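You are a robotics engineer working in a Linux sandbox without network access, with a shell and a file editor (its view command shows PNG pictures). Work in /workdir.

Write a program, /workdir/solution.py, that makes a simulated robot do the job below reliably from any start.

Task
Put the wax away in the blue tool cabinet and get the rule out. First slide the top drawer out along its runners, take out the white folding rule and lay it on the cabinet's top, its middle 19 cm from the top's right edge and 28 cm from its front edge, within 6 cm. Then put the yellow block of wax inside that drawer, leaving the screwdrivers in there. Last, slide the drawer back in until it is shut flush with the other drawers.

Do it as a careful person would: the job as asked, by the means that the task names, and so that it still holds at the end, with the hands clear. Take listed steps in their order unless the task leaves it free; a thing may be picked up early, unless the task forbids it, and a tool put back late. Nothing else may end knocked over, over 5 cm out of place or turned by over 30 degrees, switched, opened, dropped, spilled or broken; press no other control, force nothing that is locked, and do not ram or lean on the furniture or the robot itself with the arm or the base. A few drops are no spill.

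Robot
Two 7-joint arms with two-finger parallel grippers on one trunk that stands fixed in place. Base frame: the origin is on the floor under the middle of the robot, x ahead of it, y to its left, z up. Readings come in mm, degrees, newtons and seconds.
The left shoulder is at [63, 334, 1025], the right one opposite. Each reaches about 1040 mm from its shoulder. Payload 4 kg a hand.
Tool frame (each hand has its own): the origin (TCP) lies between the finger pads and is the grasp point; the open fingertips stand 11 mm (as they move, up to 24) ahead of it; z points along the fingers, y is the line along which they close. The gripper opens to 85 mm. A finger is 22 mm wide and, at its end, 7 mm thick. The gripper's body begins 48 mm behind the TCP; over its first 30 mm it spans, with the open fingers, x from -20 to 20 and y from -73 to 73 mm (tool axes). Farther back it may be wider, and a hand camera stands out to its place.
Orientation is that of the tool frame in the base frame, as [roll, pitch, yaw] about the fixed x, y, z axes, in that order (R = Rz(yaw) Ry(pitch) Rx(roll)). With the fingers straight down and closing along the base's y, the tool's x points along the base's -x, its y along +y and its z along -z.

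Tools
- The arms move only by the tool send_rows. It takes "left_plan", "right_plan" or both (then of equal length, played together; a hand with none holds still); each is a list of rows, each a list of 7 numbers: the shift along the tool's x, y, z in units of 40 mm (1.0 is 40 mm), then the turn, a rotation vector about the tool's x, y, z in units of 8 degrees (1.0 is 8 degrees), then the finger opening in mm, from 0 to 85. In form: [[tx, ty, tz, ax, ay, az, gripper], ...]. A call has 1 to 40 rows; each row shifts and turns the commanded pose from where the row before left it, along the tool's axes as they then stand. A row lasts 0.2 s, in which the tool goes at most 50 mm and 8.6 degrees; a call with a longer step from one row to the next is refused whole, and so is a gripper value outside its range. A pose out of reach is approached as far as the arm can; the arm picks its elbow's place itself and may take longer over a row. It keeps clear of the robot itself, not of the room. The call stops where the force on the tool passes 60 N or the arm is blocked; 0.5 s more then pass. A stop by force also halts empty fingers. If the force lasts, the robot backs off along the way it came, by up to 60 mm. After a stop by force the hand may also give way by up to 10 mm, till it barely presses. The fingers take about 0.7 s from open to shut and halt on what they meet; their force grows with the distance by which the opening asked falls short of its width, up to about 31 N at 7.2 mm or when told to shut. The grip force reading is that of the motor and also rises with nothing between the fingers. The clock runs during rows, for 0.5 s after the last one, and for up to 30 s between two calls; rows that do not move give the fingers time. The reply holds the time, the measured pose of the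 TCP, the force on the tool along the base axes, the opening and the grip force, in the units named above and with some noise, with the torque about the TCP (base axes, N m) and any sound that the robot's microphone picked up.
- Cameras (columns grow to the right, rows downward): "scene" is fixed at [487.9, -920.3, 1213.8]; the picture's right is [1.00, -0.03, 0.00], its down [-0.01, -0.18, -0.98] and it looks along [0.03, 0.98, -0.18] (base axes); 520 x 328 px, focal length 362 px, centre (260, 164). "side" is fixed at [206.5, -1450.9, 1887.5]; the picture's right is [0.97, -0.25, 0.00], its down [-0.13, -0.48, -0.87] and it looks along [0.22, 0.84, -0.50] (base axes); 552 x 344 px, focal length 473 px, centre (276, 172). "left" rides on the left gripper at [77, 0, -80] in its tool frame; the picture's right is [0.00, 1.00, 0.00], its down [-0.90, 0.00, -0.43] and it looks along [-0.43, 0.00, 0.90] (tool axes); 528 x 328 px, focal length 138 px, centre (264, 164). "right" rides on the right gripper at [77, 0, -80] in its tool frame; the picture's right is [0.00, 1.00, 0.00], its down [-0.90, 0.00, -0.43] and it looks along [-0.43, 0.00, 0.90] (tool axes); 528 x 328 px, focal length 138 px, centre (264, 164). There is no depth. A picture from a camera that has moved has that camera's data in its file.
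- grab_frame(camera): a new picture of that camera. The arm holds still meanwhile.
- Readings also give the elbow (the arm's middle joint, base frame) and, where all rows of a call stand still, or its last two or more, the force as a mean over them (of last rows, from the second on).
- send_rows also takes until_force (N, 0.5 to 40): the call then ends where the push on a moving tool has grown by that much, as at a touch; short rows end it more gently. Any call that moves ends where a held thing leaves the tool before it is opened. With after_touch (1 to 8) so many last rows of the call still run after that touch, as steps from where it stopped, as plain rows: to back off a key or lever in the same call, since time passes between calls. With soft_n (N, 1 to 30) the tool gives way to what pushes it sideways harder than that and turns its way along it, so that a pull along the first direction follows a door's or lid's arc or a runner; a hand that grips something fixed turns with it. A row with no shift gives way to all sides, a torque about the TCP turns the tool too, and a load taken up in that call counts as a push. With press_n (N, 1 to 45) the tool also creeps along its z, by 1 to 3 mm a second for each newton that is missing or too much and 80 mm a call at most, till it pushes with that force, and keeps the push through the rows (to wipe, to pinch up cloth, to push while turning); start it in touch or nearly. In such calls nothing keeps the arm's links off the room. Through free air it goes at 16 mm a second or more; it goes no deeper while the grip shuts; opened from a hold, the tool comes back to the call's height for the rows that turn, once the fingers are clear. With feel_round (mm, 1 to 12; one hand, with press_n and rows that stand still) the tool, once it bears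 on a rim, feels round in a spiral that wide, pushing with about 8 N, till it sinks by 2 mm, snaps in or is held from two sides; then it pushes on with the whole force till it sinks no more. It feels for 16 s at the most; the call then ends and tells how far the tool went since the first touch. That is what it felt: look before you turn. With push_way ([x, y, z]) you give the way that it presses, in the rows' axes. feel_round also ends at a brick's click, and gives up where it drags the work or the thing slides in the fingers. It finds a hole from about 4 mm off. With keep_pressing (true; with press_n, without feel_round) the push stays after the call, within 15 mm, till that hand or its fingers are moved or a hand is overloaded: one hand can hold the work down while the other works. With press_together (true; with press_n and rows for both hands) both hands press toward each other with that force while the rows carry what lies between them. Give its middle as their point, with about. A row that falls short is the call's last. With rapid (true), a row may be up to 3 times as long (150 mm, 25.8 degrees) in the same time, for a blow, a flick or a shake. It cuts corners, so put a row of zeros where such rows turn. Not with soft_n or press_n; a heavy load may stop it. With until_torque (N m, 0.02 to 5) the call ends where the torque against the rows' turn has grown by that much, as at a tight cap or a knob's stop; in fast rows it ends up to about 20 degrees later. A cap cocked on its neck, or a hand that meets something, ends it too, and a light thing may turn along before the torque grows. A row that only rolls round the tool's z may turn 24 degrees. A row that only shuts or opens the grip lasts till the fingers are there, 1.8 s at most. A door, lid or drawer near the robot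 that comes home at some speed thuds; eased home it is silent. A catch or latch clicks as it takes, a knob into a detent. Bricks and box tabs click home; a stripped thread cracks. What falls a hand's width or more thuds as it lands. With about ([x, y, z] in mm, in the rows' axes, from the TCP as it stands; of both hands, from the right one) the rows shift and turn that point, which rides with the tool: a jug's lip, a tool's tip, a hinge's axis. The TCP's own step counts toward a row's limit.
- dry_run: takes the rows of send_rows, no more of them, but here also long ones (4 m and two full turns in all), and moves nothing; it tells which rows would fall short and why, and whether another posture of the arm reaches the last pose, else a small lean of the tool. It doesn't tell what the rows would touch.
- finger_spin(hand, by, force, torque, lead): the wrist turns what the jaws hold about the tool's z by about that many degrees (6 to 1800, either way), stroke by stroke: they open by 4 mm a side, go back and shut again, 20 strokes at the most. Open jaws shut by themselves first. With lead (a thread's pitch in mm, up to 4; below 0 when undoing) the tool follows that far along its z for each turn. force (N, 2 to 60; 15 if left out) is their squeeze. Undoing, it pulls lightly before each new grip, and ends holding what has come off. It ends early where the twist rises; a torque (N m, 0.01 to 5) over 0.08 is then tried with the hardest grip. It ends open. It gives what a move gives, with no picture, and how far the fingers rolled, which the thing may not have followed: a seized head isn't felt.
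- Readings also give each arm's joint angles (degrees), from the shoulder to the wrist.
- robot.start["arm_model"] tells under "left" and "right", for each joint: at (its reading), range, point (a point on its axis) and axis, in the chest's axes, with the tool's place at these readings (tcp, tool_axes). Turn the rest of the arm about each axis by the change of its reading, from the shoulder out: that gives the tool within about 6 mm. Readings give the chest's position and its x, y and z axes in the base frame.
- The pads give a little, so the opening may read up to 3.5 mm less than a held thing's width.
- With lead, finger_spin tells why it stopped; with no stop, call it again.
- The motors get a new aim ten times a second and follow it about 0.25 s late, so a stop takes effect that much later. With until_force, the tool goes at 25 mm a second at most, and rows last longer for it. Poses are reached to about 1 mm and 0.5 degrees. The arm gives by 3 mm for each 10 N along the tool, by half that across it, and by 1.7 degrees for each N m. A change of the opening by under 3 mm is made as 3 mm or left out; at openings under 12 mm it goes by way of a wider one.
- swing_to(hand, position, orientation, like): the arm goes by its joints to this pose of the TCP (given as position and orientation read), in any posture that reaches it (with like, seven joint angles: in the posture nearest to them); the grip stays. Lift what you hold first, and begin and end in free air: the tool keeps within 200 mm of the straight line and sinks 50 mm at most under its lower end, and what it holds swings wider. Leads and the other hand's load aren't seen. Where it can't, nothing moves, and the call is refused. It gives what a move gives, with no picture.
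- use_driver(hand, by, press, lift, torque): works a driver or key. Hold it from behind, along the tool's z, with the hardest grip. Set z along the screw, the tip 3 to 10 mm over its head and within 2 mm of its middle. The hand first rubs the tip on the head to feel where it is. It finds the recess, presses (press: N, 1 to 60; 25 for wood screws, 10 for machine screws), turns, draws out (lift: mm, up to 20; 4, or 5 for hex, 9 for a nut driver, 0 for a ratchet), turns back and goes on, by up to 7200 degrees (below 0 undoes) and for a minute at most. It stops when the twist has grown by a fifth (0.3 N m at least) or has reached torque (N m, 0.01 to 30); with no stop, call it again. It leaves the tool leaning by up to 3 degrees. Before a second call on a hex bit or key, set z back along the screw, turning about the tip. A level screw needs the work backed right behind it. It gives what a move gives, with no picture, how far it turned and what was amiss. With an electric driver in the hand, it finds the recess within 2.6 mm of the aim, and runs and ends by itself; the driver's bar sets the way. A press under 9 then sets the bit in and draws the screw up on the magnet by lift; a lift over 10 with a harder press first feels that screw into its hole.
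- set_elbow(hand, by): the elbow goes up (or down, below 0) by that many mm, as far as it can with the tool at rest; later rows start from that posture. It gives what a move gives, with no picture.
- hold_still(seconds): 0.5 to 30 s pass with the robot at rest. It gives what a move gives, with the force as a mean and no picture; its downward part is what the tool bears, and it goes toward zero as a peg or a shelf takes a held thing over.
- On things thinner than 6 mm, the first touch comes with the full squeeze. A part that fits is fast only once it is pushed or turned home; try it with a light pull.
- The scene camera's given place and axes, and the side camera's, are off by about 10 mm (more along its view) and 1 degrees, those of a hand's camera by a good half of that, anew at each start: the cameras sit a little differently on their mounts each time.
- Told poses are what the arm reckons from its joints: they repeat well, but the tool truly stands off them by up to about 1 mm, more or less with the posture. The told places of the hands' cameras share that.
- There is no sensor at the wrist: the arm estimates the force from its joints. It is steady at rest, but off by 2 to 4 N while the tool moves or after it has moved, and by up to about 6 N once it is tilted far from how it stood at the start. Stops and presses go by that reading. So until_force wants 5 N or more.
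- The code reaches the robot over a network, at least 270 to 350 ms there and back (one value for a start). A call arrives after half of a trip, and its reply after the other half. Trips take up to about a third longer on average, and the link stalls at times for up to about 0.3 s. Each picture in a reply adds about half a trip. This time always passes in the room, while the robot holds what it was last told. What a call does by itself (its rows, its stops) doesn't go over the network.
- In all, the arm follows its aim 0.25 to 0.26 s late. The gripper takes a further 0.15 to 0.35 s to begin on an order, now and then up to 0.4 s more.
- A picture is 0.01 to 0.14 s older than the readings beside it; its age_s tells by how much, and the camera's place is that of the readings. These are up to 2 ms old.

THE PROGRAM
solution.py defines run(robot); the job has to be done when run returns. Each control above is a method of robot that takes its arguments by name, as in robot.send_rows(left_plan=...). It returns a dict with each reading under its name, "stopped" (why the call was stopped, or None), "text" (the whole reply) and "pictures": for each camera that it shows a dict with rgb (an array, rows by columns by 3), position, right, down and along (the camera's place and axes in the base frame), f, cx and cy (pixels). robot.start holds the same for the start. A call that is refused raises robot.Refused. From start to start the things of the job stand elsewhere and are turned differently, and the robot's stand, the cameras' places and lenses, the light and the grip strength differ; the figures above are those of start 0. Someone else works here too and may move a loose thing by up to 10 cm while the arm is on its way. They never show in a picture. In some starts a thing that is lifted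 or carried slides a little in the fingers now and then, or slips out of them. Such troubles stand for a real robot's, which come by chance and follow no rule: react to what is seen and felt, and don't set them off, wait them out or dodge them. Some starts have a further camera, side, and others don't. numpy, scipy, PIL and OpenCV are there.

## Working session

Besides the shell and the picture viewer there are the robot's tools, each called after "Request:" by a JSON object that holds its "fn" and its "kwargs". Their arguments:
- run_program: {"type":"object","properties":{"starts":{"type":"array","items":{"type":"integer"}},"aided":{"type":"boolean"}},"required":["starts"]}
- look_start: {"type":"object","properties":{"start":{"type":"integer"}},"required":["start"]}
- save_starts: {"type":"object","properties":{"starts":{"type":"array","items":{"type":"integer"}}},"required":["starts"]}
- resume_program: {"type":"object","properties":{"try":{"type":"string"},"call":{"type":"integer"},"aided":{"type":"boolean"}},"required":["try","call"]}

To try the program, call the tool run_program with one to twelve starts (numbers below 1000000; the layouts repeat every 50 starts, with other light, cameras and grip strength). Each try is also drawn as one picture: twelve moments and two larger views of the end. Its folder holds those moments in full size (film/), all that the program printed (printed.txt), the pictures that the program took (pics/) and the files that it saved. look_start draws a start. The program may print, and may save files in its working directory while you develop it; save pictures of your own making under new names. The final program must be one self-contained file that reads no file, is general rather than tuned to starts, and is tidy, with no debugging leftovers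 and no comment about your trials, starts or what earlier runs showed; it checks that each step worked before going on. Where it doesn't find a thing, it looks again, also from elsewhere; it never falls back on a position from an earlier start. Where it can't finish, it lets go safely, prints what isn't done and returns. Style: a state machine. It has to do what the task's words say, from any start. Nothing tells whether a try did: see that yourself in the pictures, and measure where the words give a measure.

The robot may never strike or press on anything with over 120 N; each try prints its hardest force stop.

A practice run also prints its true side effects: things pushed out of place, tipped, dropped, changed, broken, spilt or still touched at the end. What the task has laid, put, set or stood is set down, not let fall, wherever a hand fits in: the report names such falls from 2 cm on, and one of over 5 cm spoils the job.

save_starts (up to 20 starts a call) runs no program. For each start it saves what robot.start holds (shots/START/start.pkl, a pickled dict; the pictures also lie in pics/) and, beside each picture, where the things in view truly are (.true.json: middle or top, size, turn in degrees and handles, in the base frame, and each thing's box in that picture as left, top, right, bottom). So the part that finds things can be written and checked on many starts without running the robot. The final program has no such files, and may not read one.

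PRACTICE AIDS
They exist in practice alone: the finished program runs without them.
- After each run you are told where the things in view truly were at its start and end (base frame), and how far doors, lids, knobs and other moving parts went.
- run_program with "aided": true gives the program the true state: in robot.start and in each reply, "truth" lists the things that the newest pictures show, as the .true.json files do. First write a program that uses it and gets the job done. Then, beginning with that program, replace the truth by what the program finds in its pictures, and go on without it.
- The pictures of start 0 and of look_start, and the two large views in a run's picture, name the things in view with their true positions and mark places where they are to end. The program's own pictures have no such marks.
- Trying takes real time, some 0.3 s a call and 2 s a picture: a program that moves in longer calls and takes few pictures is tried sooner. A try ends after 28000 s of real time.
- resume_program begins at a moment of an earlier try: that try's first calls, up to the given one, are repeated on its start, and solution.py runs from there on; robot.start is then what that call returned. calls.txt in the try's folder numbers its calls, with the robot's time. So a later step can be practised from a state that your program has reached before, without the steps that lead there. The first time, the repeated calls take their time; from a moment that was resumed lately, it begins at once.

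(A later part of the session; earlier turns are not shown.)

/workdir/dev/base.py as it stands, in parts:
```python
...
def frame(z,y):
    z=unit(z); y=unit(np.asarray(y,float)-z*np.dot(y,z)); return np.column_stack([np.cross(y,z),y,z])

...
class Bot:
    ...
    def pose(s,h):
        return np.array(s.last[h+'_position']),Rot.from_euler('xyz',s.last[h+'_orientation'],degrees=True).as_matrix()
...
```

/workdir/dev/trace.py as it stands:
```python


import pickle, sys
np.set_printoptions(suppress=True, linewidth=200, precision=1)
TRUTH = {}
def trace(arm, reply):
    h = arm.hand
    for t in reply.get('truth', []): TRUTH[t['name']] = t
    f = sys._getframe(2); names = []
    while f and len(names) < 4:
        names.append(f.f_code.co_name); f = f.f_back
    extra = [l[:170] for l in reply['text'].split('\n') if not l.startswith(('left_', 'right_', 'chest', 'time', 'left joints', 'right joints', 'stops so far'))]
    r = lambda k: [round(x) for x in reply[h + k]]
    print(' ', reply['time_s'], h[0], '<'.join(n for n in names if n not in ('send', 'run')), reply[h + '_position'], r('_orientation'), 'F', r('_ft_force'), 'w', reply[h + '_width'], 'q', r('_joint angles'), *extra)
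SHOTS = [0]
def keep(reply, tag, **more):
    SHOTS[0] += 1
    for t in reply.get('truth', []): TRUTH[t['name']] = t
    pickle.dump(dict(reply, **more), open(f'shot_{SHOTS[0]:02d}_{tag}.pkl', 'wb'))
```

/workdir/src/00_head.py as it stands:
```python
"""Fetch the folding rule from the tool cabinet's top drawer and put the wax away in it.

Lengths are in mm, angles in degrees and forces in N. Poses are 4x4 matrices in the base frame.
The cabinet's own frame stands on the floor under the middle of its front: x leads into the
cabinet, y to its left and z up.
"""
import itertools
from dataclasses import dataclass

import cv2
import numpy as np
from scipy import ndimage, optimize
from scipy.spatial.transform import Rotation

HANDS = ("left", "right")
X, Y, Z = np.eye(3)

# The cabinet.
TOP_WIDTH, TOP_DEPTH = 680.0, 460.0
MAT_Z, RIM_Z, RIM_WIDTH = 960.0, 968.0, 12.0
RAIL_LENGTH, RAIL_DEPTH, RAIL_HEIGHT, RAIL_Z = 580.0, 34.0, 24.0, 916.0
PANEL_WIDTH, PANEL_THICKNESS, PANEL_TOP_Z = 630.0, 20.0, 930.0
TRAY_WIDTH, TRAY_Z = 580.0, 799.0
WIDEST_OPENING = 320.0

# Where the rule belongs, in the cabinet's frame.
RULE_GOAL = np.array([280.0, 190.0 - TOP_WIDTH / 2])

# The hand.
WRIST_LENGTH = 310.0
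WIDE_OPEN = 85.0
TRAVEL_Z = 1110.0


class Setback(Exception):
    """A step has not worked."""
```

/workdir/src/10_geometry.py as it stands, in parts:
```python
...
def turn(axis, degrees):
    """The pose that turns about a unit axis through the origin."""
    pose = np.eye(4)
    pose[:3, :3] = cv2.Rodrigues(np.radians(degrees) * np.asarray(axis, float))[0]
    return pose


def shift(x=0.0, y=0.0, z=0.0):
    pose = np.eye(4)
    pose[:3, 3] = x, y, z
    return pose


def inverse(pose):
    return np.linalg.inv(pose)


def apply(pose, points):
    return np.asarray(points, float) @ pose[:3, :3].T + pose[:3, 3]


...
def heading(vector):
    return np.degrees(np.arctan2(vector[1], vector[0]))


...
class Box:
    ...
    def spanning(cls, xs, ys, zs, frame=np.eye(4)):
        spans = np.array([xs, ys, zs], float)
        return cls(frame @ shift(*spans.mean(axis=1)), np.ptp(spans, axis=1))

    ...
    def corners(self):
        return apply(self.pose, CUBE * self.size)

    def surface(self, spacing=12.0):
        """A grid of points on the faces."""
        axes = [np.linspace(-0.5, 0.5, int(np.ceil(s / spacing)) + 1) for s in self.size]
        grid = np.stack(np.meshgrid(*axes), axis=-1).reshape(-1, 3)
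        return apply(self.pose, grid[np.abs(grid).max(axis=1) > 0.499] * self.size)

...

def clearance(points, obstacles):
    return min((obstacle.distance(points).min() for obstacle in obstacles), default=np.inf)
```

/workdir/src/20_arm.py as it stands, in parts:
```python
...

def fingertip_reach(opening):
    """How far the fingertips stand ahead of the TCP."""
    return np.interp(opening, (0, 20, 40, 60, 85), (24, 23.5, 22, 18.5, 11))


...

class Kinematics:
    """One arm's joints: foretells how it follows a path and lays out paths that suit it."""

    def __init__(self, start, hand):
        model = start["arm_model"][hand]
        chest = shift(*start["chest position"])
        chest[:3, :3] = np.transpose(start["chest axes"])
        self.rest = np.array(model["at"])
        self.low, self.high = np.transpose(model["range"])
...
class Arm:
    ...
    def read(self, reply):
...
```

```bash
cd /workdir; python3 - <<'E'
s=open('src/10_geometry.py').read()
s=s.replace('''

def clearance(points''','''
    def hides(self, eye, points):
        """Whether the box stands between the eye and each of the points."""
        start = (eye - self.middle) @ self.pose[:3, :3]
        rays = (points - eye) @ self.pose[:3, :3] + 1e-9
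        near, far = (-self.size / 2 - start) / rays, (self.size / 2 - start) / rays
        enter, leave = np.minimum(near, far).max(axis=-1), np.maximum(near, far).min(axis=-1)
        return (enter < leave) & (enter < 1) & (leave > 0)


def clearance(points''')
open('src/10_geometry.py','w').write(s)
s=open('src/20_arm.py').read()
a=s.index('def fingertip_reach'); b=s.index('class Kinematics')
s=s[:a]+'''def finger_swing(opening):
    """How far a finger's links have swung in, in radians."""
    return np.arcsin(37 / 57.5) - np.arcsin((opening / 2 - 5.5) / 57.5)


def fingertip_reach(opening):
    """How far the fingertips stand ahead of the TCP."""
    return 57.5 * np.cos(np.arcsin(37 / 57.5) - finger_swing(opening)) - 33


@functools.lru_cache(maxsize=None)
def gripper_boxes(opening):
    """The palm and the fingers' links, in the tool frame."""
    tip, half, swing = fingertip_reach(opening), opening / 2, finger_swing(opening)
    knuckle = (30.6 + 31.8 * np.cos(swing - 0.13), -83.5 + 31.8 * np.sin(swing - 0.13))
    links = [((half + 4, tip - 4), (half + 4, tip - 38), 8, 22),
             ((half + 8, tip - 43), (half + 25.5, tip - 51), 13, 28),
             ((half + 25.5, tip - 51), knuckle, 13, 28),
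             (knuckle, (30.6, -83.5), 13, 28),
             ((13, -77), (half + 7.5, tip - 45), 12, 40)]
    boxes = [Box.spanning((-20, 20), (-38, 38), (-100, -62))]
    for side, (a, b, thickness, width) in itertools.product((-1, 1), links):
        a, b = np.multiply(a, (side, 1)), np.multiply(b, (side, 1))
        boxes.append(Box(shift(0, *(a + b) / 2) @ turn(X, heading(b - a)),
                         np.array([width, np.linalg.norm(b - a) + thickness, thickness])))
    return boxes


@functools.lru_cache(maxsize=None)
def hand_outline(opening):
    """Points on the surface of the gripper, the wrist and what is mounted on it."""
    mounted = [Box.spanning((-58, -35), (-20, 20), (-125, -80)),
               Box.spanning((60, 97), (-15, 15), (-120, -78)),
               Box.spanning((35, 80), (-48, 48), (-170, -135))]
    barrel = [(radius * np.cos(a), radius * np.sin(a), z)
              for a in np.radians(np.arange(0, 360, 20))
              for z in np.arange(-350, -84, 12) for radius in [np.interp(z, (-300, -200), (56, 40))]]
    return np.vstack([box.surface(14) for box in gripper_boxes(opening) + mounted] + [barrel])


'''+s[b:]
open('src/20_arm.py','w').write(s)
s=open('src/00_head.py').read().replace('import itertools','import functools\nimport itertools')
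open('src/00_head.py','w').write(s)
E
cat > src/30_vision.py <<'E'


# ---------------------------------------------------------------------------- seeing

def level_grid(xs, ys, z):
    """Points at one height; the first index runs along x, the second along y."""
    return np.stack(np.meshgrid(xs, ys, [z], indexing="ij"), axis=-1)[:, :, 0]


def mount_pose(error):
    """A camera's true pose seen from its told one, from three shifts and three turns."""
    return shift(*error[:3]) @ turn(error[3:], 1)


class View:
    """A picture with its camera, and with what may stand in its way."""

    def __init__(self, picture, mount=np.eye(4), screens=()):
        rgb = picture["rgb"].astype(np.float32)
        lit = rgb[(rgb.min(axis=2) > 20) & (rgb.max(axis=2) < 245)]
        if len(lit):
            rgb = rgb / np.median(lit / lit[:, 1:2], axis=0)
        self.red, self.green, self.blue = np.ascontiguousarray(np.moveaxis(rgb, 2, 0))
        self.blueness = (self.blue - self.red) / (self.blue + self.red + 20)
        self.told = shift(*picture["position"])
        self.told[:3, :3] = np.column_stack([picture[key] for key in ("right", "down", "along")])
        self.mount, self.screens = mount, list(screens)
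        self.focal = picture["f"]
        self.centre = np.array([picture["cx"], picture["cy"]]) - 0.5

    @property
    def eye(self):
        return (self.told @ self.mount)[:3, 3]

    def project(self, points):
        local = apply(inverse(self.told @ self.mount), points)
        return self.centre + self.focal * local[..., :2] / np.maximum(local[..., 2:], 1e-3)

    def on_level(self, pixels, z):
        """Where the pixels' rays come down to a height."""
        flat = (np.asarray(pixels, float) - self.centre) / self.focal
        rays = np.insert(flat, 2, 1.0, axis=-1) @ (self.told @ self.mount)[:3, :3].T
        return self.eye + rays * (z - self.eye[2]) / np.minimum(rays[..., 2:], -1e-3)

    def sees(self, points):
        pixels = self.project(points)
        seen = np.all((pixels > 1) & (pixels < np.array(self.red.shape[::-1]) - 2), axis=-1)
        for screen in self.screens:
            seen &= ~screen.hides(self.eye, points)
        return seen

    def sample(self, image, points):
        pixels = self.project(points)
        return ndimage.map_coordinates(np.asarray(image, np.float32),
                                       [pixels[..., 1], pixels[..., 0]], order=1)


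def spot_cabinet(views):
    """The cabinet's rough frame, where a blue rim of its size runs round a dark mat; or None."""
    cell = 10.0
    grid = level_grid(np.arange(-300, 1700, cell), np.arange(-1400, 1400, cell), RIM_Z)
    rim_votes, mat_votes, voters = np.zeros((3, *grid.shape[:2]), np.float32)
    for view in views:
        seen = view.sees(grid)
        blue = view.sample(ndimage.maximum_filter(view.blueness, 3), grid) > 0.24
        dark = view.sample(view.green, grid) < np.percentile(view.green, 55)
        rim_votes += seen * np.where(ndimage.binary_dilation(blue), 1.0, -0.5)
        mat_votes += seen * np.where(dark & ~blue, 1.0, -1.0)
        voters += seen
    offsets = level_grid(*[np.arange(-42, 43) * cell] * 2, 0)
    best = (0.5, None)
    for yaw in np.arange(-90, 90, 2.0):
        inset = np.min((TOP_DEPTH / 2, TOP_WIDTH / 2)
                       - np.abs(apply(turn(Z, -yaw), offsets)[..., :2]), axis=-1)
        score = sum(cv2.filter2D(votes / np.maximum(voters, 1), -1, np.float32(part / part.sum()),
                                 borderType=cv2.BORDER_CONSTANT)
                    for votes, part in ((rim_votes, (inset > 0) & (inset <= RIM_WIDTH)),
                                        (mat_votes, (inset > 20) & (inset < 90))))
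        if score.max() > best[0]:
            middle = grid.reshape(-1, 3)[score.argmax()]
            facing = yaw if middle @ turn(Z, yaw)[:3, 0] > 0 else yaw + 180
            best = (score.max(), shift(*middle[:2]) @ turn(Z, facing) @ shift(-TOP_DEPTH / 2))
    print("  spot score", best[0])  # DEV
    return best[1]


def trace_rim(view, frame, reach):
    """Pixels on the middle of the blue rim, and for each the side of the top that it is on."""
    halves = (np.array([TOP_DEPTH, TOP_WIDTH, 0]) - RIM_WIDTH) / 2
    middle = np.array([TOP_DEPTH / 2, 0, RIM_SEEN_Z])
    eye = apply(inverse(frame), view.eye) - middle
    across = np.arange(-reach, reach + 0.5)
    pixels, sides = [np.empty((0, 2))], [np.empty((0, 3))]
    for outward in (X, -X, Y, -Y):
        along = np.cross(Z, outward)
        half_across, half_along = abs(halves @ outward), abs(halves @ along)
        if eye @ outward > half_across:
            continue  # From outside the rim merges with the blue wall below it.
        stations = (middle + half_across * outward
                    + np.arange(reach - half_along, half_along - reach, 10)[:, None] * along)
        points = apply(frame, stations[:, None] + across[:, None] * outward)
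        profile = view.sample(view.blueness, points)
        peak = profile.max(axis=1, keepdims=True)
        band = np.clip(profile - 0.35 * peak, 0, 0.3 * np.abs(peak))
        good = (view.sees(points).all(axis=1) & (peak[:, 0] > 0.2)
                & (band[:, [0, -1]].max(axis=1) <= 0))
        found = (band[good] @ across) / band[good].sum(axis=1)
        pixels.append(view.project(apply(frame, stations[good] + found[:, None] * outward)))
        sides.append(np.tile(outward, (good.sum(), 1)))
    return np.vstack(pixels), np.vstack(sides)


def measure_cabinet(views, frame):
    """Fit the cabinet's frame and the mounts of the hands' cameras to the rim in their views.

    Returns the frame and each hand's mount, or None if the rim doesn't bear them out.
    """
    halves = (np.array([TOP_DEPTH, TOP_WIDTH, 0]) - RIM_WIDTH) / 2
    every_view = [view for hand in views for view in views[hand]]
    spread = np.r_[1e3, 1e3, 1e2, np.tile((4, 4, 8, 0.6, 0.6, 0.6), len(views))]

    def adopt(guess):
        mounts = {hand: mount_pose(error) for hand, error in zip(views, guess[3:].reshape(-1, 6))}
        for hand in views:
            for view in views[hand]:
                view.mount = mounts[hand]
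        return frame @ shift(*guess[:2]) @ turn(Z, guess[2]), mounts

    def misses(guess, traces):
        to_middle = inverse(adopt(guess)[0] @ shift(TOP_DEPTH / 2))
        return np.concatenate([
            np.sum(apply(to_middle, view.on_level(pixels, RIM_SEEN_Z)) * sides, axis=1)
            - np.abs(sides @ halves) for view, (pixels, sides) in zip(every_view, traces)])

    guess = np.zeros(len(spread))
    for reach in (45, 28, 22):
        traces = [trace_rim(view, adopt(guess)[0], reach) for view in every_view]
        sides = np.vstack([sides for _, sides in traces])
        if min(np.sum(sides @ outward > 0.5) for outward in (X, -X, Y, -Y)) < 8:
            return None
        guess = optimize.least_squares(lambda g: np.r_[misses(g, traces) / 1.5, g / spread],
                                       guess, loss="soft_l1", x_scale=spread.clip(0, 5)).x
    print("  rim fit", guess, len(sides), np.median(np.abs(misses(guess, traces))))  # DEV
    return adopt(guess) if np.median(np.abs(misses(guess, traces))) < 2.0 else None
E
sed -i 's/^MAT_Z, RIM_Z, RIM_WIDTH = 960.0, 968.0, 12.0/MAT_Z, RIM_Z, RIM_WIDTH = 960.0, 968.0, 12.0\nRIM_SEEN_Z = (MAT_Z + RIM_Z) \/ 2/' src/00_head.py
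cat > dev/lib.py <<'E'
import glob,json,time
for _f in sorted(glob.glob('/workdir/src/*.py'))+['/workdir/dev/trace.py']: exec(compile(open(_f).read(),_f,'exec'))
L=lambda f:pickle.load(open(f,'rb'))
def truth(i):
    th={}
    for f in glob.glob(f'/workdir/shots/{i}/pics/*.true.json'):
        for t in json.load(open(f))['things']: th[t['name']]=t
    t=th['tool cabinet top']; return th,shift(*t['top'][:2])@turn(Z,t['yaw']+90)@shift(-230)
def scr(pose,w): return [Box(pose@b.pose,b.size+8) for b in gripper_boxes(round(min(w,85)))]
def spose(s,h):
    p=shift(*s[h+'_position']); p[:3,:3]=Rotation.from_euler('xyz',s[h+'_orientation'],degrees=True).as_matrix(); return p
def err(C,F):
    d=inverse(C)@F; return np.r_[d[:2,3],heading(d[:3,0])]
E
cat > dev/t7.py <<'E'
exec(open('dev/lib.py').read())
import io,contextlib
np.set_printoptions(precision=2)
for i in range(30):
    s=L(f'shots/{i}/start.pkl'); th,C=truth(i); t0=time.time(); o=io.StringIO()
    with contextlib.redirect_stdout(o):
        F=spot_cabinet([View(s['pictures'][h],screens=scr(spose(s,h),85)) for h in HANDS])
        G=spot_cabinet([View(s['pictures']['scene'])])
    print(i,[x[:4] for x in o.getvalue().split()[2::3]],None if F is None else err(C,F).round(),None if G is None else err(C,G).round(),end=' | ' if i%2==0 else '\n')
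for d in sorted(glob.glob('runs/00[56]*')):
    rs=[L(f) for f in sorted(glob.glob(d+'/shot*survey.pkl'))]
    if not rs: continue
    h=list(rs[0]['pictures'])[0]
    r=measure_cabinet({h:[View(r['pictures'][h],screens=scr(r['pose'],85)) for r in rs]},rs[0]['C']@shift(12,-10)@turn(Z,2))
    print(d,r and err(rs[0]['C'],r[0]))
E
python3 dev/t7.py
```

```text
0 ['1.22', '1.23'] [ -8. -10.   0.] [ -8. -10.   0.] | 1 ['0.95', '1.71'] [ -8. -10.   0.] [  2. -30.   0.]
2 ['1.33', '1.72'] [-8.  0.  0.] [ 12. -10.   0.] | 3 ['1.31', '1.46'] [ -8. -10.   0.] [-18. -20.   0.]
4 ['1.52', '1.13'] [-4.  9.  1.] [-11. -12.   1.] | 5 ['1.26', '1.38'] [-8.  0.  0.] [ -8. -10.   0.]
6 ['1.27', '1.46'] [  2. -10.   0.] [-18. -20.   0.] | 7 ['1.06', '1.63'] [-8.  0.  0.] [-18. -20.   0.]
8 ['1.36', '1.67'] [2. 0. 0.] [ 2. 20.  0.] | 9 ['1.25', '1.85'] [-18.   0.   0.] [12. 10.  0.]
10 ['1.41', '1.55'] [12.  0.  0.] [ 12. -20.   0.] | 11 ['1.56', '1.48'] [-18. -10.   0.] [  2. -10.   0.]
12 ['1.15', '1.33'] [ -8. -10.   0.] [-18.   0.   0.] | 13 ['1.66', '1.71'] [ -8. -10.   0.] [ 2. 32.  2.]
14 ['1.75', '1.84'] [ -8. -10.   0.] [-8. 20.  0.] | 15 ['1.45', '1.36'] [-18.   0.   0.] [-38. -40.   0.]
16 ['1.19', '1.24'] [-8.  0.  0.] [ 12. -10.   0.] | 17 ['1.53', '1.08'] [2. 0. 0.] [ 74. 100. -88.]
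18 ['1.56', '1.77'] [12.  0.  0.] [-8. 58. -2.] | 19 ['1.10', '1.92'] [-18.   0.   0.] [ 12. -10.   0.]
20 ['1.44', '1.06'] [ -8. -10.   0.] [ 84.  80. -88.] | 21 ['0.98', '1.91'] [-8.  0.  0.] [-28.  30.   0.]
22 ['1.35', '1.46'] [ 2. 10.  0.] [-18. -70.   0.] | 23 ['1.01', '1.56'] [2. 0. 0.] [-18. -10.   0.]
24 ['1.45', '1.86'] [-18.   0.   0.] [  2. -10.   0.] | 25 ['1.25', '1.82'] [-18.   0.   0.] [-18. -10.   0.]
26 ['1.47', '1.84'] [  2. -10.   0.] [ 2. 20.  0.] | 27 ['1.22', '1.43'] [ -5. -12.  -1.] [ 16. -19.  -1.]
28 ['1.65', '1.78'] [  2. -10.   0.] [42. 58. -2.] | 29 ['1.46', '1.84'] [ 2. 10.  0.] [2. 0. 0.]
  rim fit [-12.62   7.07  -1.71   2.25   4.56  -3.05  -0.25  -0.19  -0.52] 279 0.47307353905307536
runs/005_start0 [-0.86 -3.37  0.29]
  rim fit [-11.21  11.65  -2.49  -1.66  -5.86  11.72   0.27  -0.01   0.96] 388 0.5446308552314463
runs/005_start4 [ 0.39  1.25 -0.49]
runs/006_start1 None
  rim fit [-13.86   4.34  -1.05  -4.58  -1.74   5.03   0.14   0.03  -0.68] 345 0.5031910130806523
runs/006_start21 [-2.01 -6.15  0.95]
  rim fit [-9.98  7.4  -1.48 -3.54  2.52 12.51  0.07 -0.35 -0.51] 327 0.43355174072883074
runs/006_start22 [ 1.77 -2.96  0.52]
  rim fit [-10.71   6.88  -1.52  -4.54   4.51  -1.88  -0.74   0.24  -0.48] 313 0.43651474127022993
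runs/006_start23 [ 1.05 -3.5   0.48]
  rim fit [-13.07  14.62  -2.73  -0.52   1.66  -3.05   0.15   0.12   0.69] 340 0.6585719985570222
runs/006_start27 [-1.57  4.15 -0.73]
  rim fit [-12.09   7.44  -0.96  -0.73  -7.64  -4.79  -0.07   0.75  -0.97] 346 0.47608916556319514
runs/006_start3 [-0.34 -2.99  1.04]
  rim fit [-15.23   6.58  -0.81  -8.21  -5.66  -5.58   0.05   0.15   0.04] 346 0.6868045933314306
runs/006_start5 [-3.45 -3.95  1.19]
  rim fit [-10.83   8.64  -1.95   1.87  -4.9   -0.29   0.53   0.28  -0.18] 301 0.5399710279276633
runs/006_start6 [ 0.88 -1.75  0.05]
  rim fit [-13.01   7.39  -1.42  -4.47  -1.49  -4.32   0.11   0.2   -0.32] 312 0.6594882464534066
runs/006_start7 [-1.26 -3.07  0.58]
  rim fit [-12.49   6.48  -1.4   -5.47  -0.79   7.73  -0.19   0.41  -0.44] 321 0.5506307069906597
runs/006_start8 [-0.71 -3.96  0.6 ]
  rim fit [-13.12   6.51  -1.06  -6.93  -1.74 -19.59  -0.21  -0.28  -0.14] 314 0.5352544051201562
runs/006_start9 [-1.34 -3.95  0.94]
```

```bash
cd /workdir; sed -i 's/np.tile((4, 4, 8, 0.6, 0.6, 0.6)/np.tile((5, 5, 10, 0.6, 0.6, 0.6)/' src/30_vision.py; cat > dev/t8.py <<'E'
exec(open('dev/lib.py').read())
# calibrated plan views of the drawer front
out=[]
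for d in ('runs/006_start6','runs/006_start23'):
    rs=[L(f) for f in sorted(glob.glob(d+'/shot*survey.pkl'))]; h=list(rs[0]['pictures'])[0]; C=rs[0]['C']
    F,M=measure_cabinet({h:[View(r['pictures'][h],screens=scr(r['pose'],85)) for r in rs]},C)
    for f,z in ((sorted(glob.glob(d+'/shot*open.pkl'))[-1],930),(sorted(glob.glob(d+'/shot*ajar.pkl'))[-1],930)):
        r=L(f); v=View(r['pictures'][h],M[h]); s=[t for t in r['truth'] if t['name']=='top tool cabinet drawer'][0]['now']
        g=apply(C,level_grid(np.arange(-s-50,-s+50,.5),np.arange(-350,350,.5),z))
        im=np.stack([v.sample(c,g) for c in(v.blue,v.green,v.red)],-1); im=((im.clip(0,255)/255)**.7*255).astype('u1').copy()
        for y in(-320,-300,-280,280,300,320): im[::4,int((y+350)*2)]=(0,255,0)
        for x in(-34,0,20): im[int((x+50)*2),::6]=(0,0,255)
        out.append(im)
cv2.imwrite('view/z.png',np.vstack(out))
E
python3 dev/t8.py
```

```text
  rim fit [ 0.9 -1.8  0.1  1.9 -4.9 -0.3  0.5  0.3 -0.2] 301 0.5441340901847411
  rim fit [ 1.  -3.5  0.5 -4.6  4.5 -1.9 -0.7  0.2 -0.5] 313 0.43932262193891347
```

View /workdir/view/z.png

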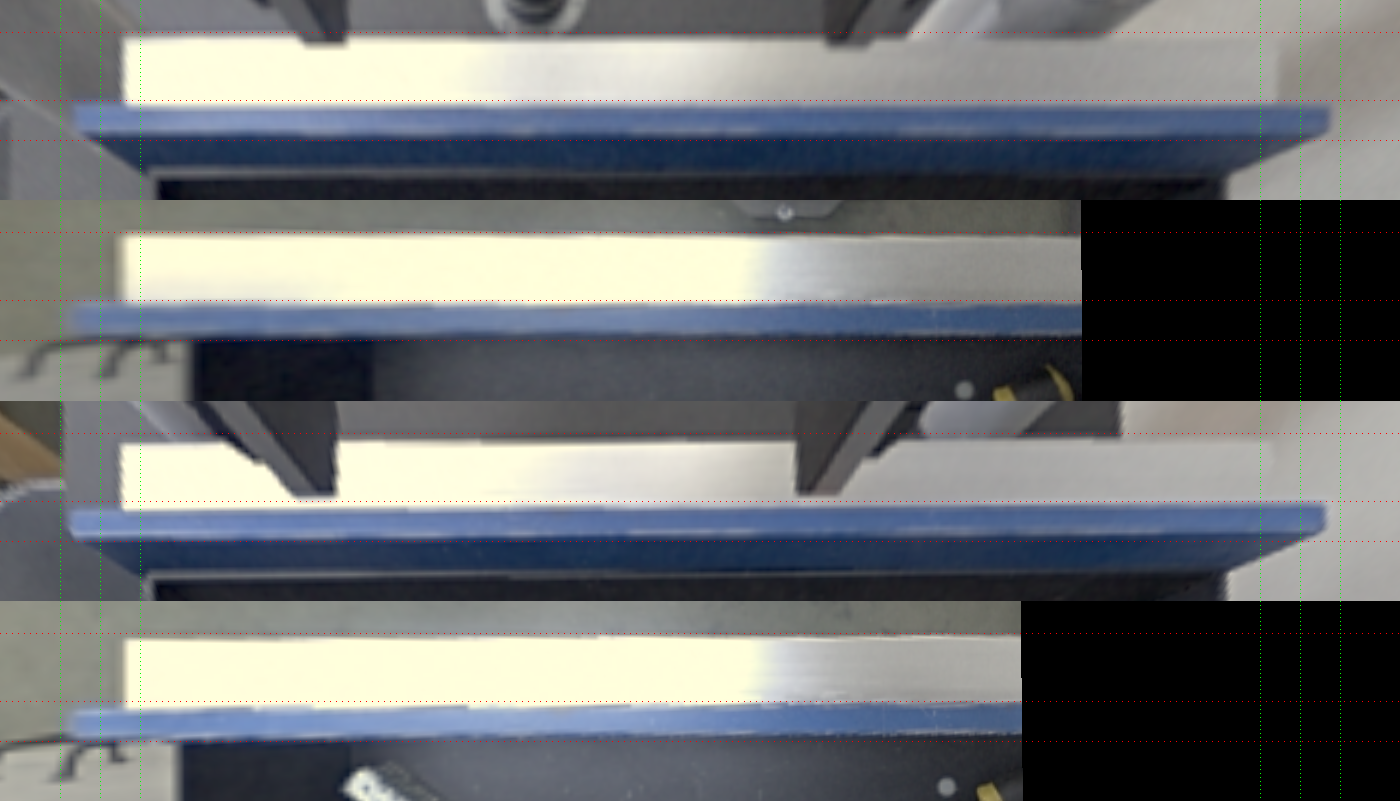

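```bash
cd /workdir; cat > src/00_head.py <<'E'
"""Fetch the folding rule from the tool cabinet's top drawer and put the wax away in it.

Lengths are in mm, angles in degrees and forces in N. Poses are 4x4 matrices in the base frame.
The cabinet's own frame stands on the floor under the middle of its top's front edge: x leads
into the cabinet, y to the left of someone facing it, and z up.
"""
import functools
import itertools
from dataclasses import dataclass

import cv2
import numpy as np
from scipy import ndimage, optimize
from scipy.spatial import cKDTree
from scipy.spatial.transform import Rotation

HANDS = ("left", "right")
X, Y, Z = np.eye(3)

# The cabinet's top: a mat with a low rim round it.
TOP_WIDTH, TOP_DEPTH, TOP_UNDERSIDE_Z = 680.0, 460.0, 932.0
MAT_Z, RIM_Z, RIM_WIDTH = 960.0, 968.0, 12.0
RIM_SEEN_Z = (MAT_Z + RIM_Z) / 2

# The top drawer when it is shut: a pull rail, the front panel and the tray behind it.
RAIL_FRONT_X, PANEL_FRONT_X, PANEL_BACK_X, TRAY_FRONT_X, TRAY_BACK_X = -32.0, 2.0, 18.0, 20.0, 422.0
RAIL_LENGTH, PANEL_WIDTH, TRAY_WIDTH = 578.0, 628.0, 600.0
RAIL_Z, RAIL_HEIGHT, PANEL_TOP_Z, TRAY_Z, TRAY_TOP_Z = 917.0, 24.0, 930.0, 799.0, 905.0
AJAR, DRAWN_OUT = 100.0, 315.0

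# Where the rule belongs, in the cabinet's frame, and how far from there it may be left.
RULE_GOAL = np.array([280.0, 190.0 - TOP_WIDTH / 2])
GOAL_TOLERANCE = 45.0

# The robot.
WRIST_LENGTH = 310.0
ARM_BASE_RADIUS = 62.0
WIDE_OPEN = 85

# How much room the hand likes to have, how little it can do with, and the guarded last stretch.
AMPLE_ROOM, LEAST_ROOM = 18.0, 3.0
LAST_STRETCH = 36.0
SETBACKS_ALLOWED = 14


class Setback(Exception):
    """A step has not worked."""
E
cat > src/35_things.py <<'E'


def measure_opening(view, frame, expected):
    """How far the drawer stands out, from the edge between its rail and its panel; or None."""
    xs = np.arange(-400.0, 60.0)
    eye = apply(inverse(frame), view.eye)
    ys = np.clip(eye[1], -150, 150) + np.arange(-120, 121, 8)
    grid = apply(frame, level_grid(xs, ys, PANEL_TOP_Z))
    seen = view.sees(grid)
    blue = np.clip(view.sample(view.blueness, grid) / 0.25, 0, 1)
    profile = np.where(seen.sum(axis=1) > 4, (blue * seen).sum(axis=1) / (seen.sum(axis=1) + 1e-9), 0.5)
    edges = np.arange(24, len(xs) - 12)
    rise = np.array([profile[k:k + 12].mean() - profile[k - 24:k].mean() for k in edges])
    openings = PANEL_FRONT_X - xs[edges]
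    best = np.argmax(rise - np.abs(openings - expected) / 200 - 5 * (rise < 0.6))
    return openings[best] if rise[best] >= 0.6 else None


def whiteness(view):
    return np.minimum(view.red, view.blue)


def yellowness(view):
    return np.maximum(np.minimum(view.red, 1.25 * view.green) - 1.1 * view.blue
                      - 2 * np.maximum(view.red - 1.5 * view.green, 0), 0)


@dataclass(frozen=True)
class Kind:
    """A kind of thing: what makes it stand out, and its length, width and height as it may lie."""
    name: str
    colour: object
    sizes: tuple


RULE = Kind("rule", whiteness, ((235, 17, 34), (235, 34, 17)))
WAX = Kind("wax", yellowness, ((60, 32, 22), (60, 22, 32), (32, 22, 60)))


class Floor:
    """A level place that things lie on, with a map of the clutter on it."""
    CELL = 5.0

    def __init__(self, frame, xs, width, z, clutter_height):
        self.area = Box.spanning(xs, (-width / 2, width / 2), (0, 2 * z), frame)
        self.z, self.clutter_top = z, z + clutter_height
        self.cells = apply(frame, level_grid(np.arange(xs[0] + 12, xs[1] - 12, self.CELL),
                                             np.arange(12 - width / 2, width / 2 - 12, self.CELL), z))
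        self.taken = np.zeros(self.cells.shape[:2], bool)
        self.slant = np.full(self.taken.shape, np.inf)
        self.tree = None

    def stands_out(self, view):
        """Which cells show something else than the bare floor."""
        raise NotImplementedError

    def update(self, view, thing=None):
        """Take over what the view shows well enough; the thing in hand is no clutter."""
        slant = np.linalg.norm((self.cells - view.eye)[..., :2], axis=-1) / (view.eye[2] - self.z)
        seen, taken = view.sees(self.cells), self.stands_out(view)
        if thing is not None:
            taken &= ~Box(thing.pose, thing.size + 24).hides(view.eye, self.cells)
        better = seen & (slant < np.maximum(self.slant, 0.8))
        self.slant[better] = slant[better]
        self.taken = np.where(better, taken, self.taken & (taken | ~seen | (slant > 1.5)))
        if thing is not None:
            self.taken &= thing.distance(self.cells) > 12
        filled = ndimage.binary_fill_holes(self.taken)
        self.tree = cKDTree(self.cells[filled][:, :2]) if filled.any() else None

    def distance(self, points):
        """Distance of each point from the clutter, as far as it matters."""
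        above = points[:, 2] - self.clutter_top
        if self.tree is None:
            return above + np.inf
        low = above < 2 * AMPLE_ROOM
        above[low] = np.maximum(above[low], self.tree.query(points[low, :2])[0] - self.CELL)
        return above


class Mat(Floor):
    def __init__(self, frame):
        super().__init__(frame, (RIM_WIDTH, TOP_DEPTH - RIM_WIDTH), TOP_WIDTH - 2 * RIM_WIDTH,
                         MAT_Z, clutter_height=80)

    def stands_out(self, view):
        shade = view.sample(view.green, self.cells)
        seen = view.sees(self.cells)
        ground = ndimage.grey_opening(ndimage.uniform_filter(np.where(seen, shade, 255), 3), 25)
        ground = np.minimum(ground, 1.5 * np.median(shade[seen])) if seen.any() else ground
        odd = (shade > 1.7 * ground + 12) | (np.abs(view.sample(view.blueness, self.cells)) > 0.2)
        return ndimage.binary_opening(odd & seen, np.ones((2, 2)))


class Tray(Floor):
    def __init__(self, frame, opening):
        super().__init__(frame, (TRAY_FRONT_X - opening, TRAY_BACK_X - opening), TRAY_WIDTH,
                         TRAY_Z, clutter_height=36)

    def stands_out(self, view):
        """The tools' handles are as dark as the tray, so their coloured parts stand for them."""
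        warm = (view.sample(view.blueness, self.cells) < -0.16) & view.sees(self.cells)
        return ndimage.binary_dilation(ndimage.binary_opening(warm, np.ones((2, 2))))


@dataclass
class Thing(Box):
    """A thing as it was seen: x runs along its length and z up."""
    floor: Floor
    match: float


def silhouette(view, box):
    """The part of the picture in which the box would show, and how much of the box that is."""
    mask = np.zeros(view.red.shape, np.uint8)
    hull = cv2.convexHull(np.float32(view.project(box.corners()).clip(-3e3, 3e3)))
    cv2.fillConvexPoly(mask, np.int32(hull * 16), 1, shift=4)
    rows, columns = np.nonzero(mask)
    mask[rows, columns] = view.sees(view.on_level(np.c_[columns, rows], box.middle[2]))
    return mask > 0, mask.sum() / max(cv2.contourArea(hull), 1.0)


def fit_thing(view, blob, size, floor):
    """Lay a box of this size on the floor so that its outline fits the blob's."""
    size, z = np.array(size, float), floor.z + size[2] / 2
    pixels = np.argwhere(blob)[:, ::-1]
    spots = view.on_level(pixels, z)[:, :2]
    (x, y), sides, yaw = cv2.minAreaRect(np.float32(spots))
    angles = np.radians(cv2.minAreaRect(np.float32(pixels))[2] + np.add.outer(
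        (0, 90, 180, 270), (-30, -15, -5, 0, 5, 15, 30, 45)).ravel())
    ways = np.array([np.cos(angles), np.sin(angles)])
    extent = (pixels @ ways).max(axis=0) + 0.3
    beyond = pixels[(pixels @ ways).argmax(axis=0), None] + 3 * np.array([X, -X, Y, -Y])[:, :2]
    in_the_open = view.sees(view.on_level(beyond, z)).all(axis=1)

    def placed(guess):
        return Box(shift(*guess[:2], z) @ turn(Z, guess[2]), size)

    def misses(guess):
        over = (view.project(placed(guess).corners()) @ ways).max(axis=0) - extent
        return np.where(in_the_open | (over < 0), over, 0.01 * over)

    yaw += 90 * (sides[1] > sides[0])
    fits = [optimize.least_squares(misses, (x, y, first), loss="soft_l1", diff_step=None, max_nfev=40)
            for first in ([yaw] if max(sides) > 2 * min(sides) else [yaw, yaw + 60, yaw + 120])]
    box = placed(min(fits, key=lambda fit: fit.cost).x)
    mask, share = silhouette(view, box)
    fringe = np.ones((3, 3), np.uint8)
    astray = ((blob > cv2.dilate(np.uint8(mask), fringe)).sum()
              + (mask > cv2.dilate(np.uint8(blob), fringe)).sum())
    match = 1 - (1.5 * astray + 0.5 * (mask ^ blob).sum()) / (mask | blob).sum()
    return Thing(box.pose, size, floor, match - max(0.0, 0.7 - share))


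def find_thing(view, kind, floors):
    """The thing of that kind that the view shows on one of the floors, or None."""
    colour = cv2.GaussianBlur(kind.colour(view), (0, 0), 0.6)
    pixels = np.moveaxis(np.indices(colour.shape)[::-1], 0, -1)
    found = []
    for floor in floors:
        spots = view.on_level(pixels, floor.z + 20)
        inside = floor.area.distance(spots) < 15
        inside[inside] = view.sees(spots[inside])
        if inside.sum() < 200:
            continue
        ground, peak = np.median(colour[inside]), np.sort(colour[inside])[-30]
        for level in (0.2, 0.35, 0.55):
            mask = np.uint8(inside & (colour > ground + max(level * (peak - ground), 15)))
            count, labels, stats, _ = cv2.connectedComponentsWithStats(
                cv2.morphologyEx(mask, cv2.MORPH_CLOSE, np.ones((3, 3), np.uint8)))
            for label in range(1, count):
                if stats[label, cv2.CC_STAT_AREA] < 30:
                    continue
                blob = ndimage.binary_fill_holes(labels == label)
                short, long = sorted(cv2.minAreaRect(np.float32(spots[blob][:, :2]))[1])
                for rank, size in enumerate(kind.sizes):
                    if 0.45 * size[0] < long < size[0] + 90 and short < size[1] + 70:
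                        found.append(fit_thing(view, blob, size, floor))
                        found[-1].match -= 0.04 * rank
    found = [thing for thing in found
             if thing.match > 0.65 and thing.floor.area.distance(thing.corners()).max() < 20]
    return max(found, key=lambda thing: thing.match, default=None)
E
cat > src/40_plan.py <<'E'


# ---------------------------------------------------------------------------- planning

class Cabinet:
    """Where the cabinet stands, how far its top drawer is out, and what is in the way."""

    def __init__(self, frame):
        self.frame = frame
        self.mat = Mat(frame)
        self.set_opening(0.0)

    def set_opening(self, opening):
        self.opening = opening
        self.tray = Tray(self.frame, opening)
        drawer = self.frame @ shift(-opening)
        half, top = TOP_WIDTH / 2, (TOP_UNDERSIDE_Z, RIM_Z)
        self.front = self.drawer_front(opening)
        sides = [Box.spanning((TRAY_FRONT_X, TRAY_BACK_X), side * np.array([TRAY_WIDTH, PANEL_WIDTH]),
                              (0, TRAY_TOP_Z), drawer) for side in (-0.5, 0.5)]
        rims = [Box.spanning(xs, ys, top, self.frame) for xs, ys in (
            ((0, RIM_WIDTH), (-half, half)), ((TOP_DEPTH - RIM_WIDTH, TOP_DEPTH), (-half, half)),
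            ((0, TOP_DEPTH), (-half, RIM_WIDTH - half)), ((0, TOP_DEPTH), (half - RIM_WIDTH, half)))]
        # The lid ends below the mat, so that fingertips may come down to it.
        lid, self.body = [Box.spanning((0, TOP_DEPTH), (-half, half), (z, MAT_Z - AMPLE_ROOM), self.frame)
                          for z in (TOP_UNDERSIDE_Z, 0)]
        self.parts = self.front + sides + rims + [lid]

    def drawer_front(self, opening):
        """The rail and the panel at that opening."""
        return [Box.spanning(xs, (-width / 2, width / 2), (0, PANEL_TOP_Z), self.frame @ shift(-opening))
                for xs, width in (((RAIL_FRONT_X, PANEL_FRONT_X), RAIL_LENGTH),
                                  ((PANEL_FRONT_X, PANEL_BACK_X), PANEL_WIDTH))]

    def slide(self, inward, leftward=0.0):
        """A shift along the cabinet's axes."""
        return shift(*self.frame[:3, :2] @ (inward, leftward))

    def local(self, points):
        return apply(inverse(self.frame), points)

    def room(self, points):
        return clearance(points, self.parts + [self.mat, self.tray])

    def room_upward(self, points):
        """The room that the points have all the way up."""
        return min(self.room(points), clearance(points, [self.body]))
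E
cat > dev/t9.py <<'E'
exec(open('dev/lib.py').read())
import io,contextlib
maps=[]
for d in sorted(glob.glob('runs/00[56]*')):
    rs=[L(f) for f in sorted(glob.glob(d+'/shot*survey.pkl'))]
    if not rs: continue
    h=list(rs[0]['pictures'])[0]; C=rs[0]['C']
    with contextlib.redirect_stdout(io.StringIO()): r=measure_cabinet({h:[View(r['pictures'][h],screens=scr(r['pose'],85)) for r in rs]},C)
    if r is None: continue
    F,M=r; cab=Cabinet(F); line_=d[9:]; t0=time.time()
    for f in sorted(glob.glob(d+'/shot*.pkl')):
        if 'scene' in f or 'rail' in f: continue
        r=L(f); th={t['name']:t for t in r['truth']}; th={**truth(int(d.split('start')[1]))[0],**th}
        s=th['top tool cabinet drawer']['now']
        if abs(s-cab.opening)>5 and s>0: cab.set_opening(s)
        v=View(r['pictures'][h],M[h],scr(r['pose'],85))
        if 'ajar' in f or '01_' in f: line_+=f" s{measure_opening(v,F,100)}/{s:.0f}"
        v.screens+=[Box(b.pose,b.size+(8,8,0)) for b in cab.parts]
        k,n=(WAX,'beeswax block') if 'survey' in f else (RULE,'folding rule')
        t=find_thing(v,k,[cab.mat,cab.tray]); cab.mat.update(v,t); cab.tray.update(v,t)
        if t is None: line_+=' -'
        elif n not in th: line_+=' ??'
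        else: line_+=f" {k.name[0]}({np.linalg.norm(t.middle-th[n]['centre']):.0f},{(heading(t.pose[:3,0])-th[n]['yaw']+90)%180-90:.0f},{t.match:.2f}{'' if tuple(t.size)==k.sizes[0] else 'X'})"
        if '03_' in f: m0=cab.mat.taken.copy()
    print(line_,round(time.time()-t0,1))
    maps.append(np.vstack([np.pad(m*200+30,((2,2),(2,132-m.shape[1]))) for m in(m0,cab.mat.taken,cab.tray.taken)]))
cv2.imwrite('view/z.png',np.hstack(maps).astype('u1'))
E
python3 dev/t9.py
```

```text
start0 s-1.0/0 w(2,1,0.97) w(3,-0,0.98) w(3,-1,0.96) s93.0/92 - r(3,-1,0.91) r(4,-1,0.80) r(1,-0,0.89) 2.7
start4 s-1.0/0 w(3,-1,0.96) w(2,-1,0.98) w(1,3,0.94) s93.0/92 r(3,-1,0.96) r(2,-0,0.87) r(3,0,0.77) 2.7
start21 s1.0/0 w(4,-3,0.95) w(3,-1,0.93) w(4,4,0.74) s93.0/92 r(1,1,0.83) r(3,0,0.99) - r(2,0,0.97) 2.6
start22 s1.0/0 w(3,0,0.96) - w(2,0,0.97) s95.0/92 - r(5,1,0.74) - r(3,1,0.77) 2.7
start23 s0.0/0 w(2,0,0.98) w(3,1,0.96) w(1,0,0.98) s92.0/92 - r(2,-1,0.92) r(6,-0,0.78) r(2,-0,0.94) 2.9
start27 s-1.0/0 w(8,-6,0.96) w(3,-3,0.97) w(1,-0,0.96) s90.0/93 - r(6,-2,0.90) r(3,-1,0.80) r(3,-1,0.94) 2.8
start3 s2.0/0 w(2,0,0.96) w(2,-0,0.94) w(2,2,0.96) s94.0/92 - r(2,1,0.91) r(4,1,0.91) r(2,1,0.91) 2.9
start5 s1.0/0 w(2,2,0.96) w(3,1,0.97) w(4,0,0.98) s94.0/92 - - - - 2.9
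start6 s-1.0/0 w(3,-1,0.97) w(2,0,0.94) w(1,-1,0.97) s91.0/92 r(6,-1,0.71) r(2,0,0.92) r(7,1,0.91) r(1,1,0.91) 3.0
start7 s0.0/0 w(2,-0,0.96) - w(1,2,0.97) s92.0/92 - r(1,-0,0.92) r(5,-0,0.72) r(2,0,0.93) 2.9
start8 s-2.0/0 w(4,-1,0.96) w(5,-0,0.72) w(1,1,0.98) s92.0/91 r(2,0,0.94) r(1,1,0.84) r(7,1,0.90) r(2,1,0.80) 2.6
start9 s-1.0/0 w(1,1,0.97) w(2,2,0.98) w(2,1,0.98) s91.0/91 r(1,2,0.75) r(3,1,0.98) r(4,1,0.68) r(2,1,0.97) 2.6
```

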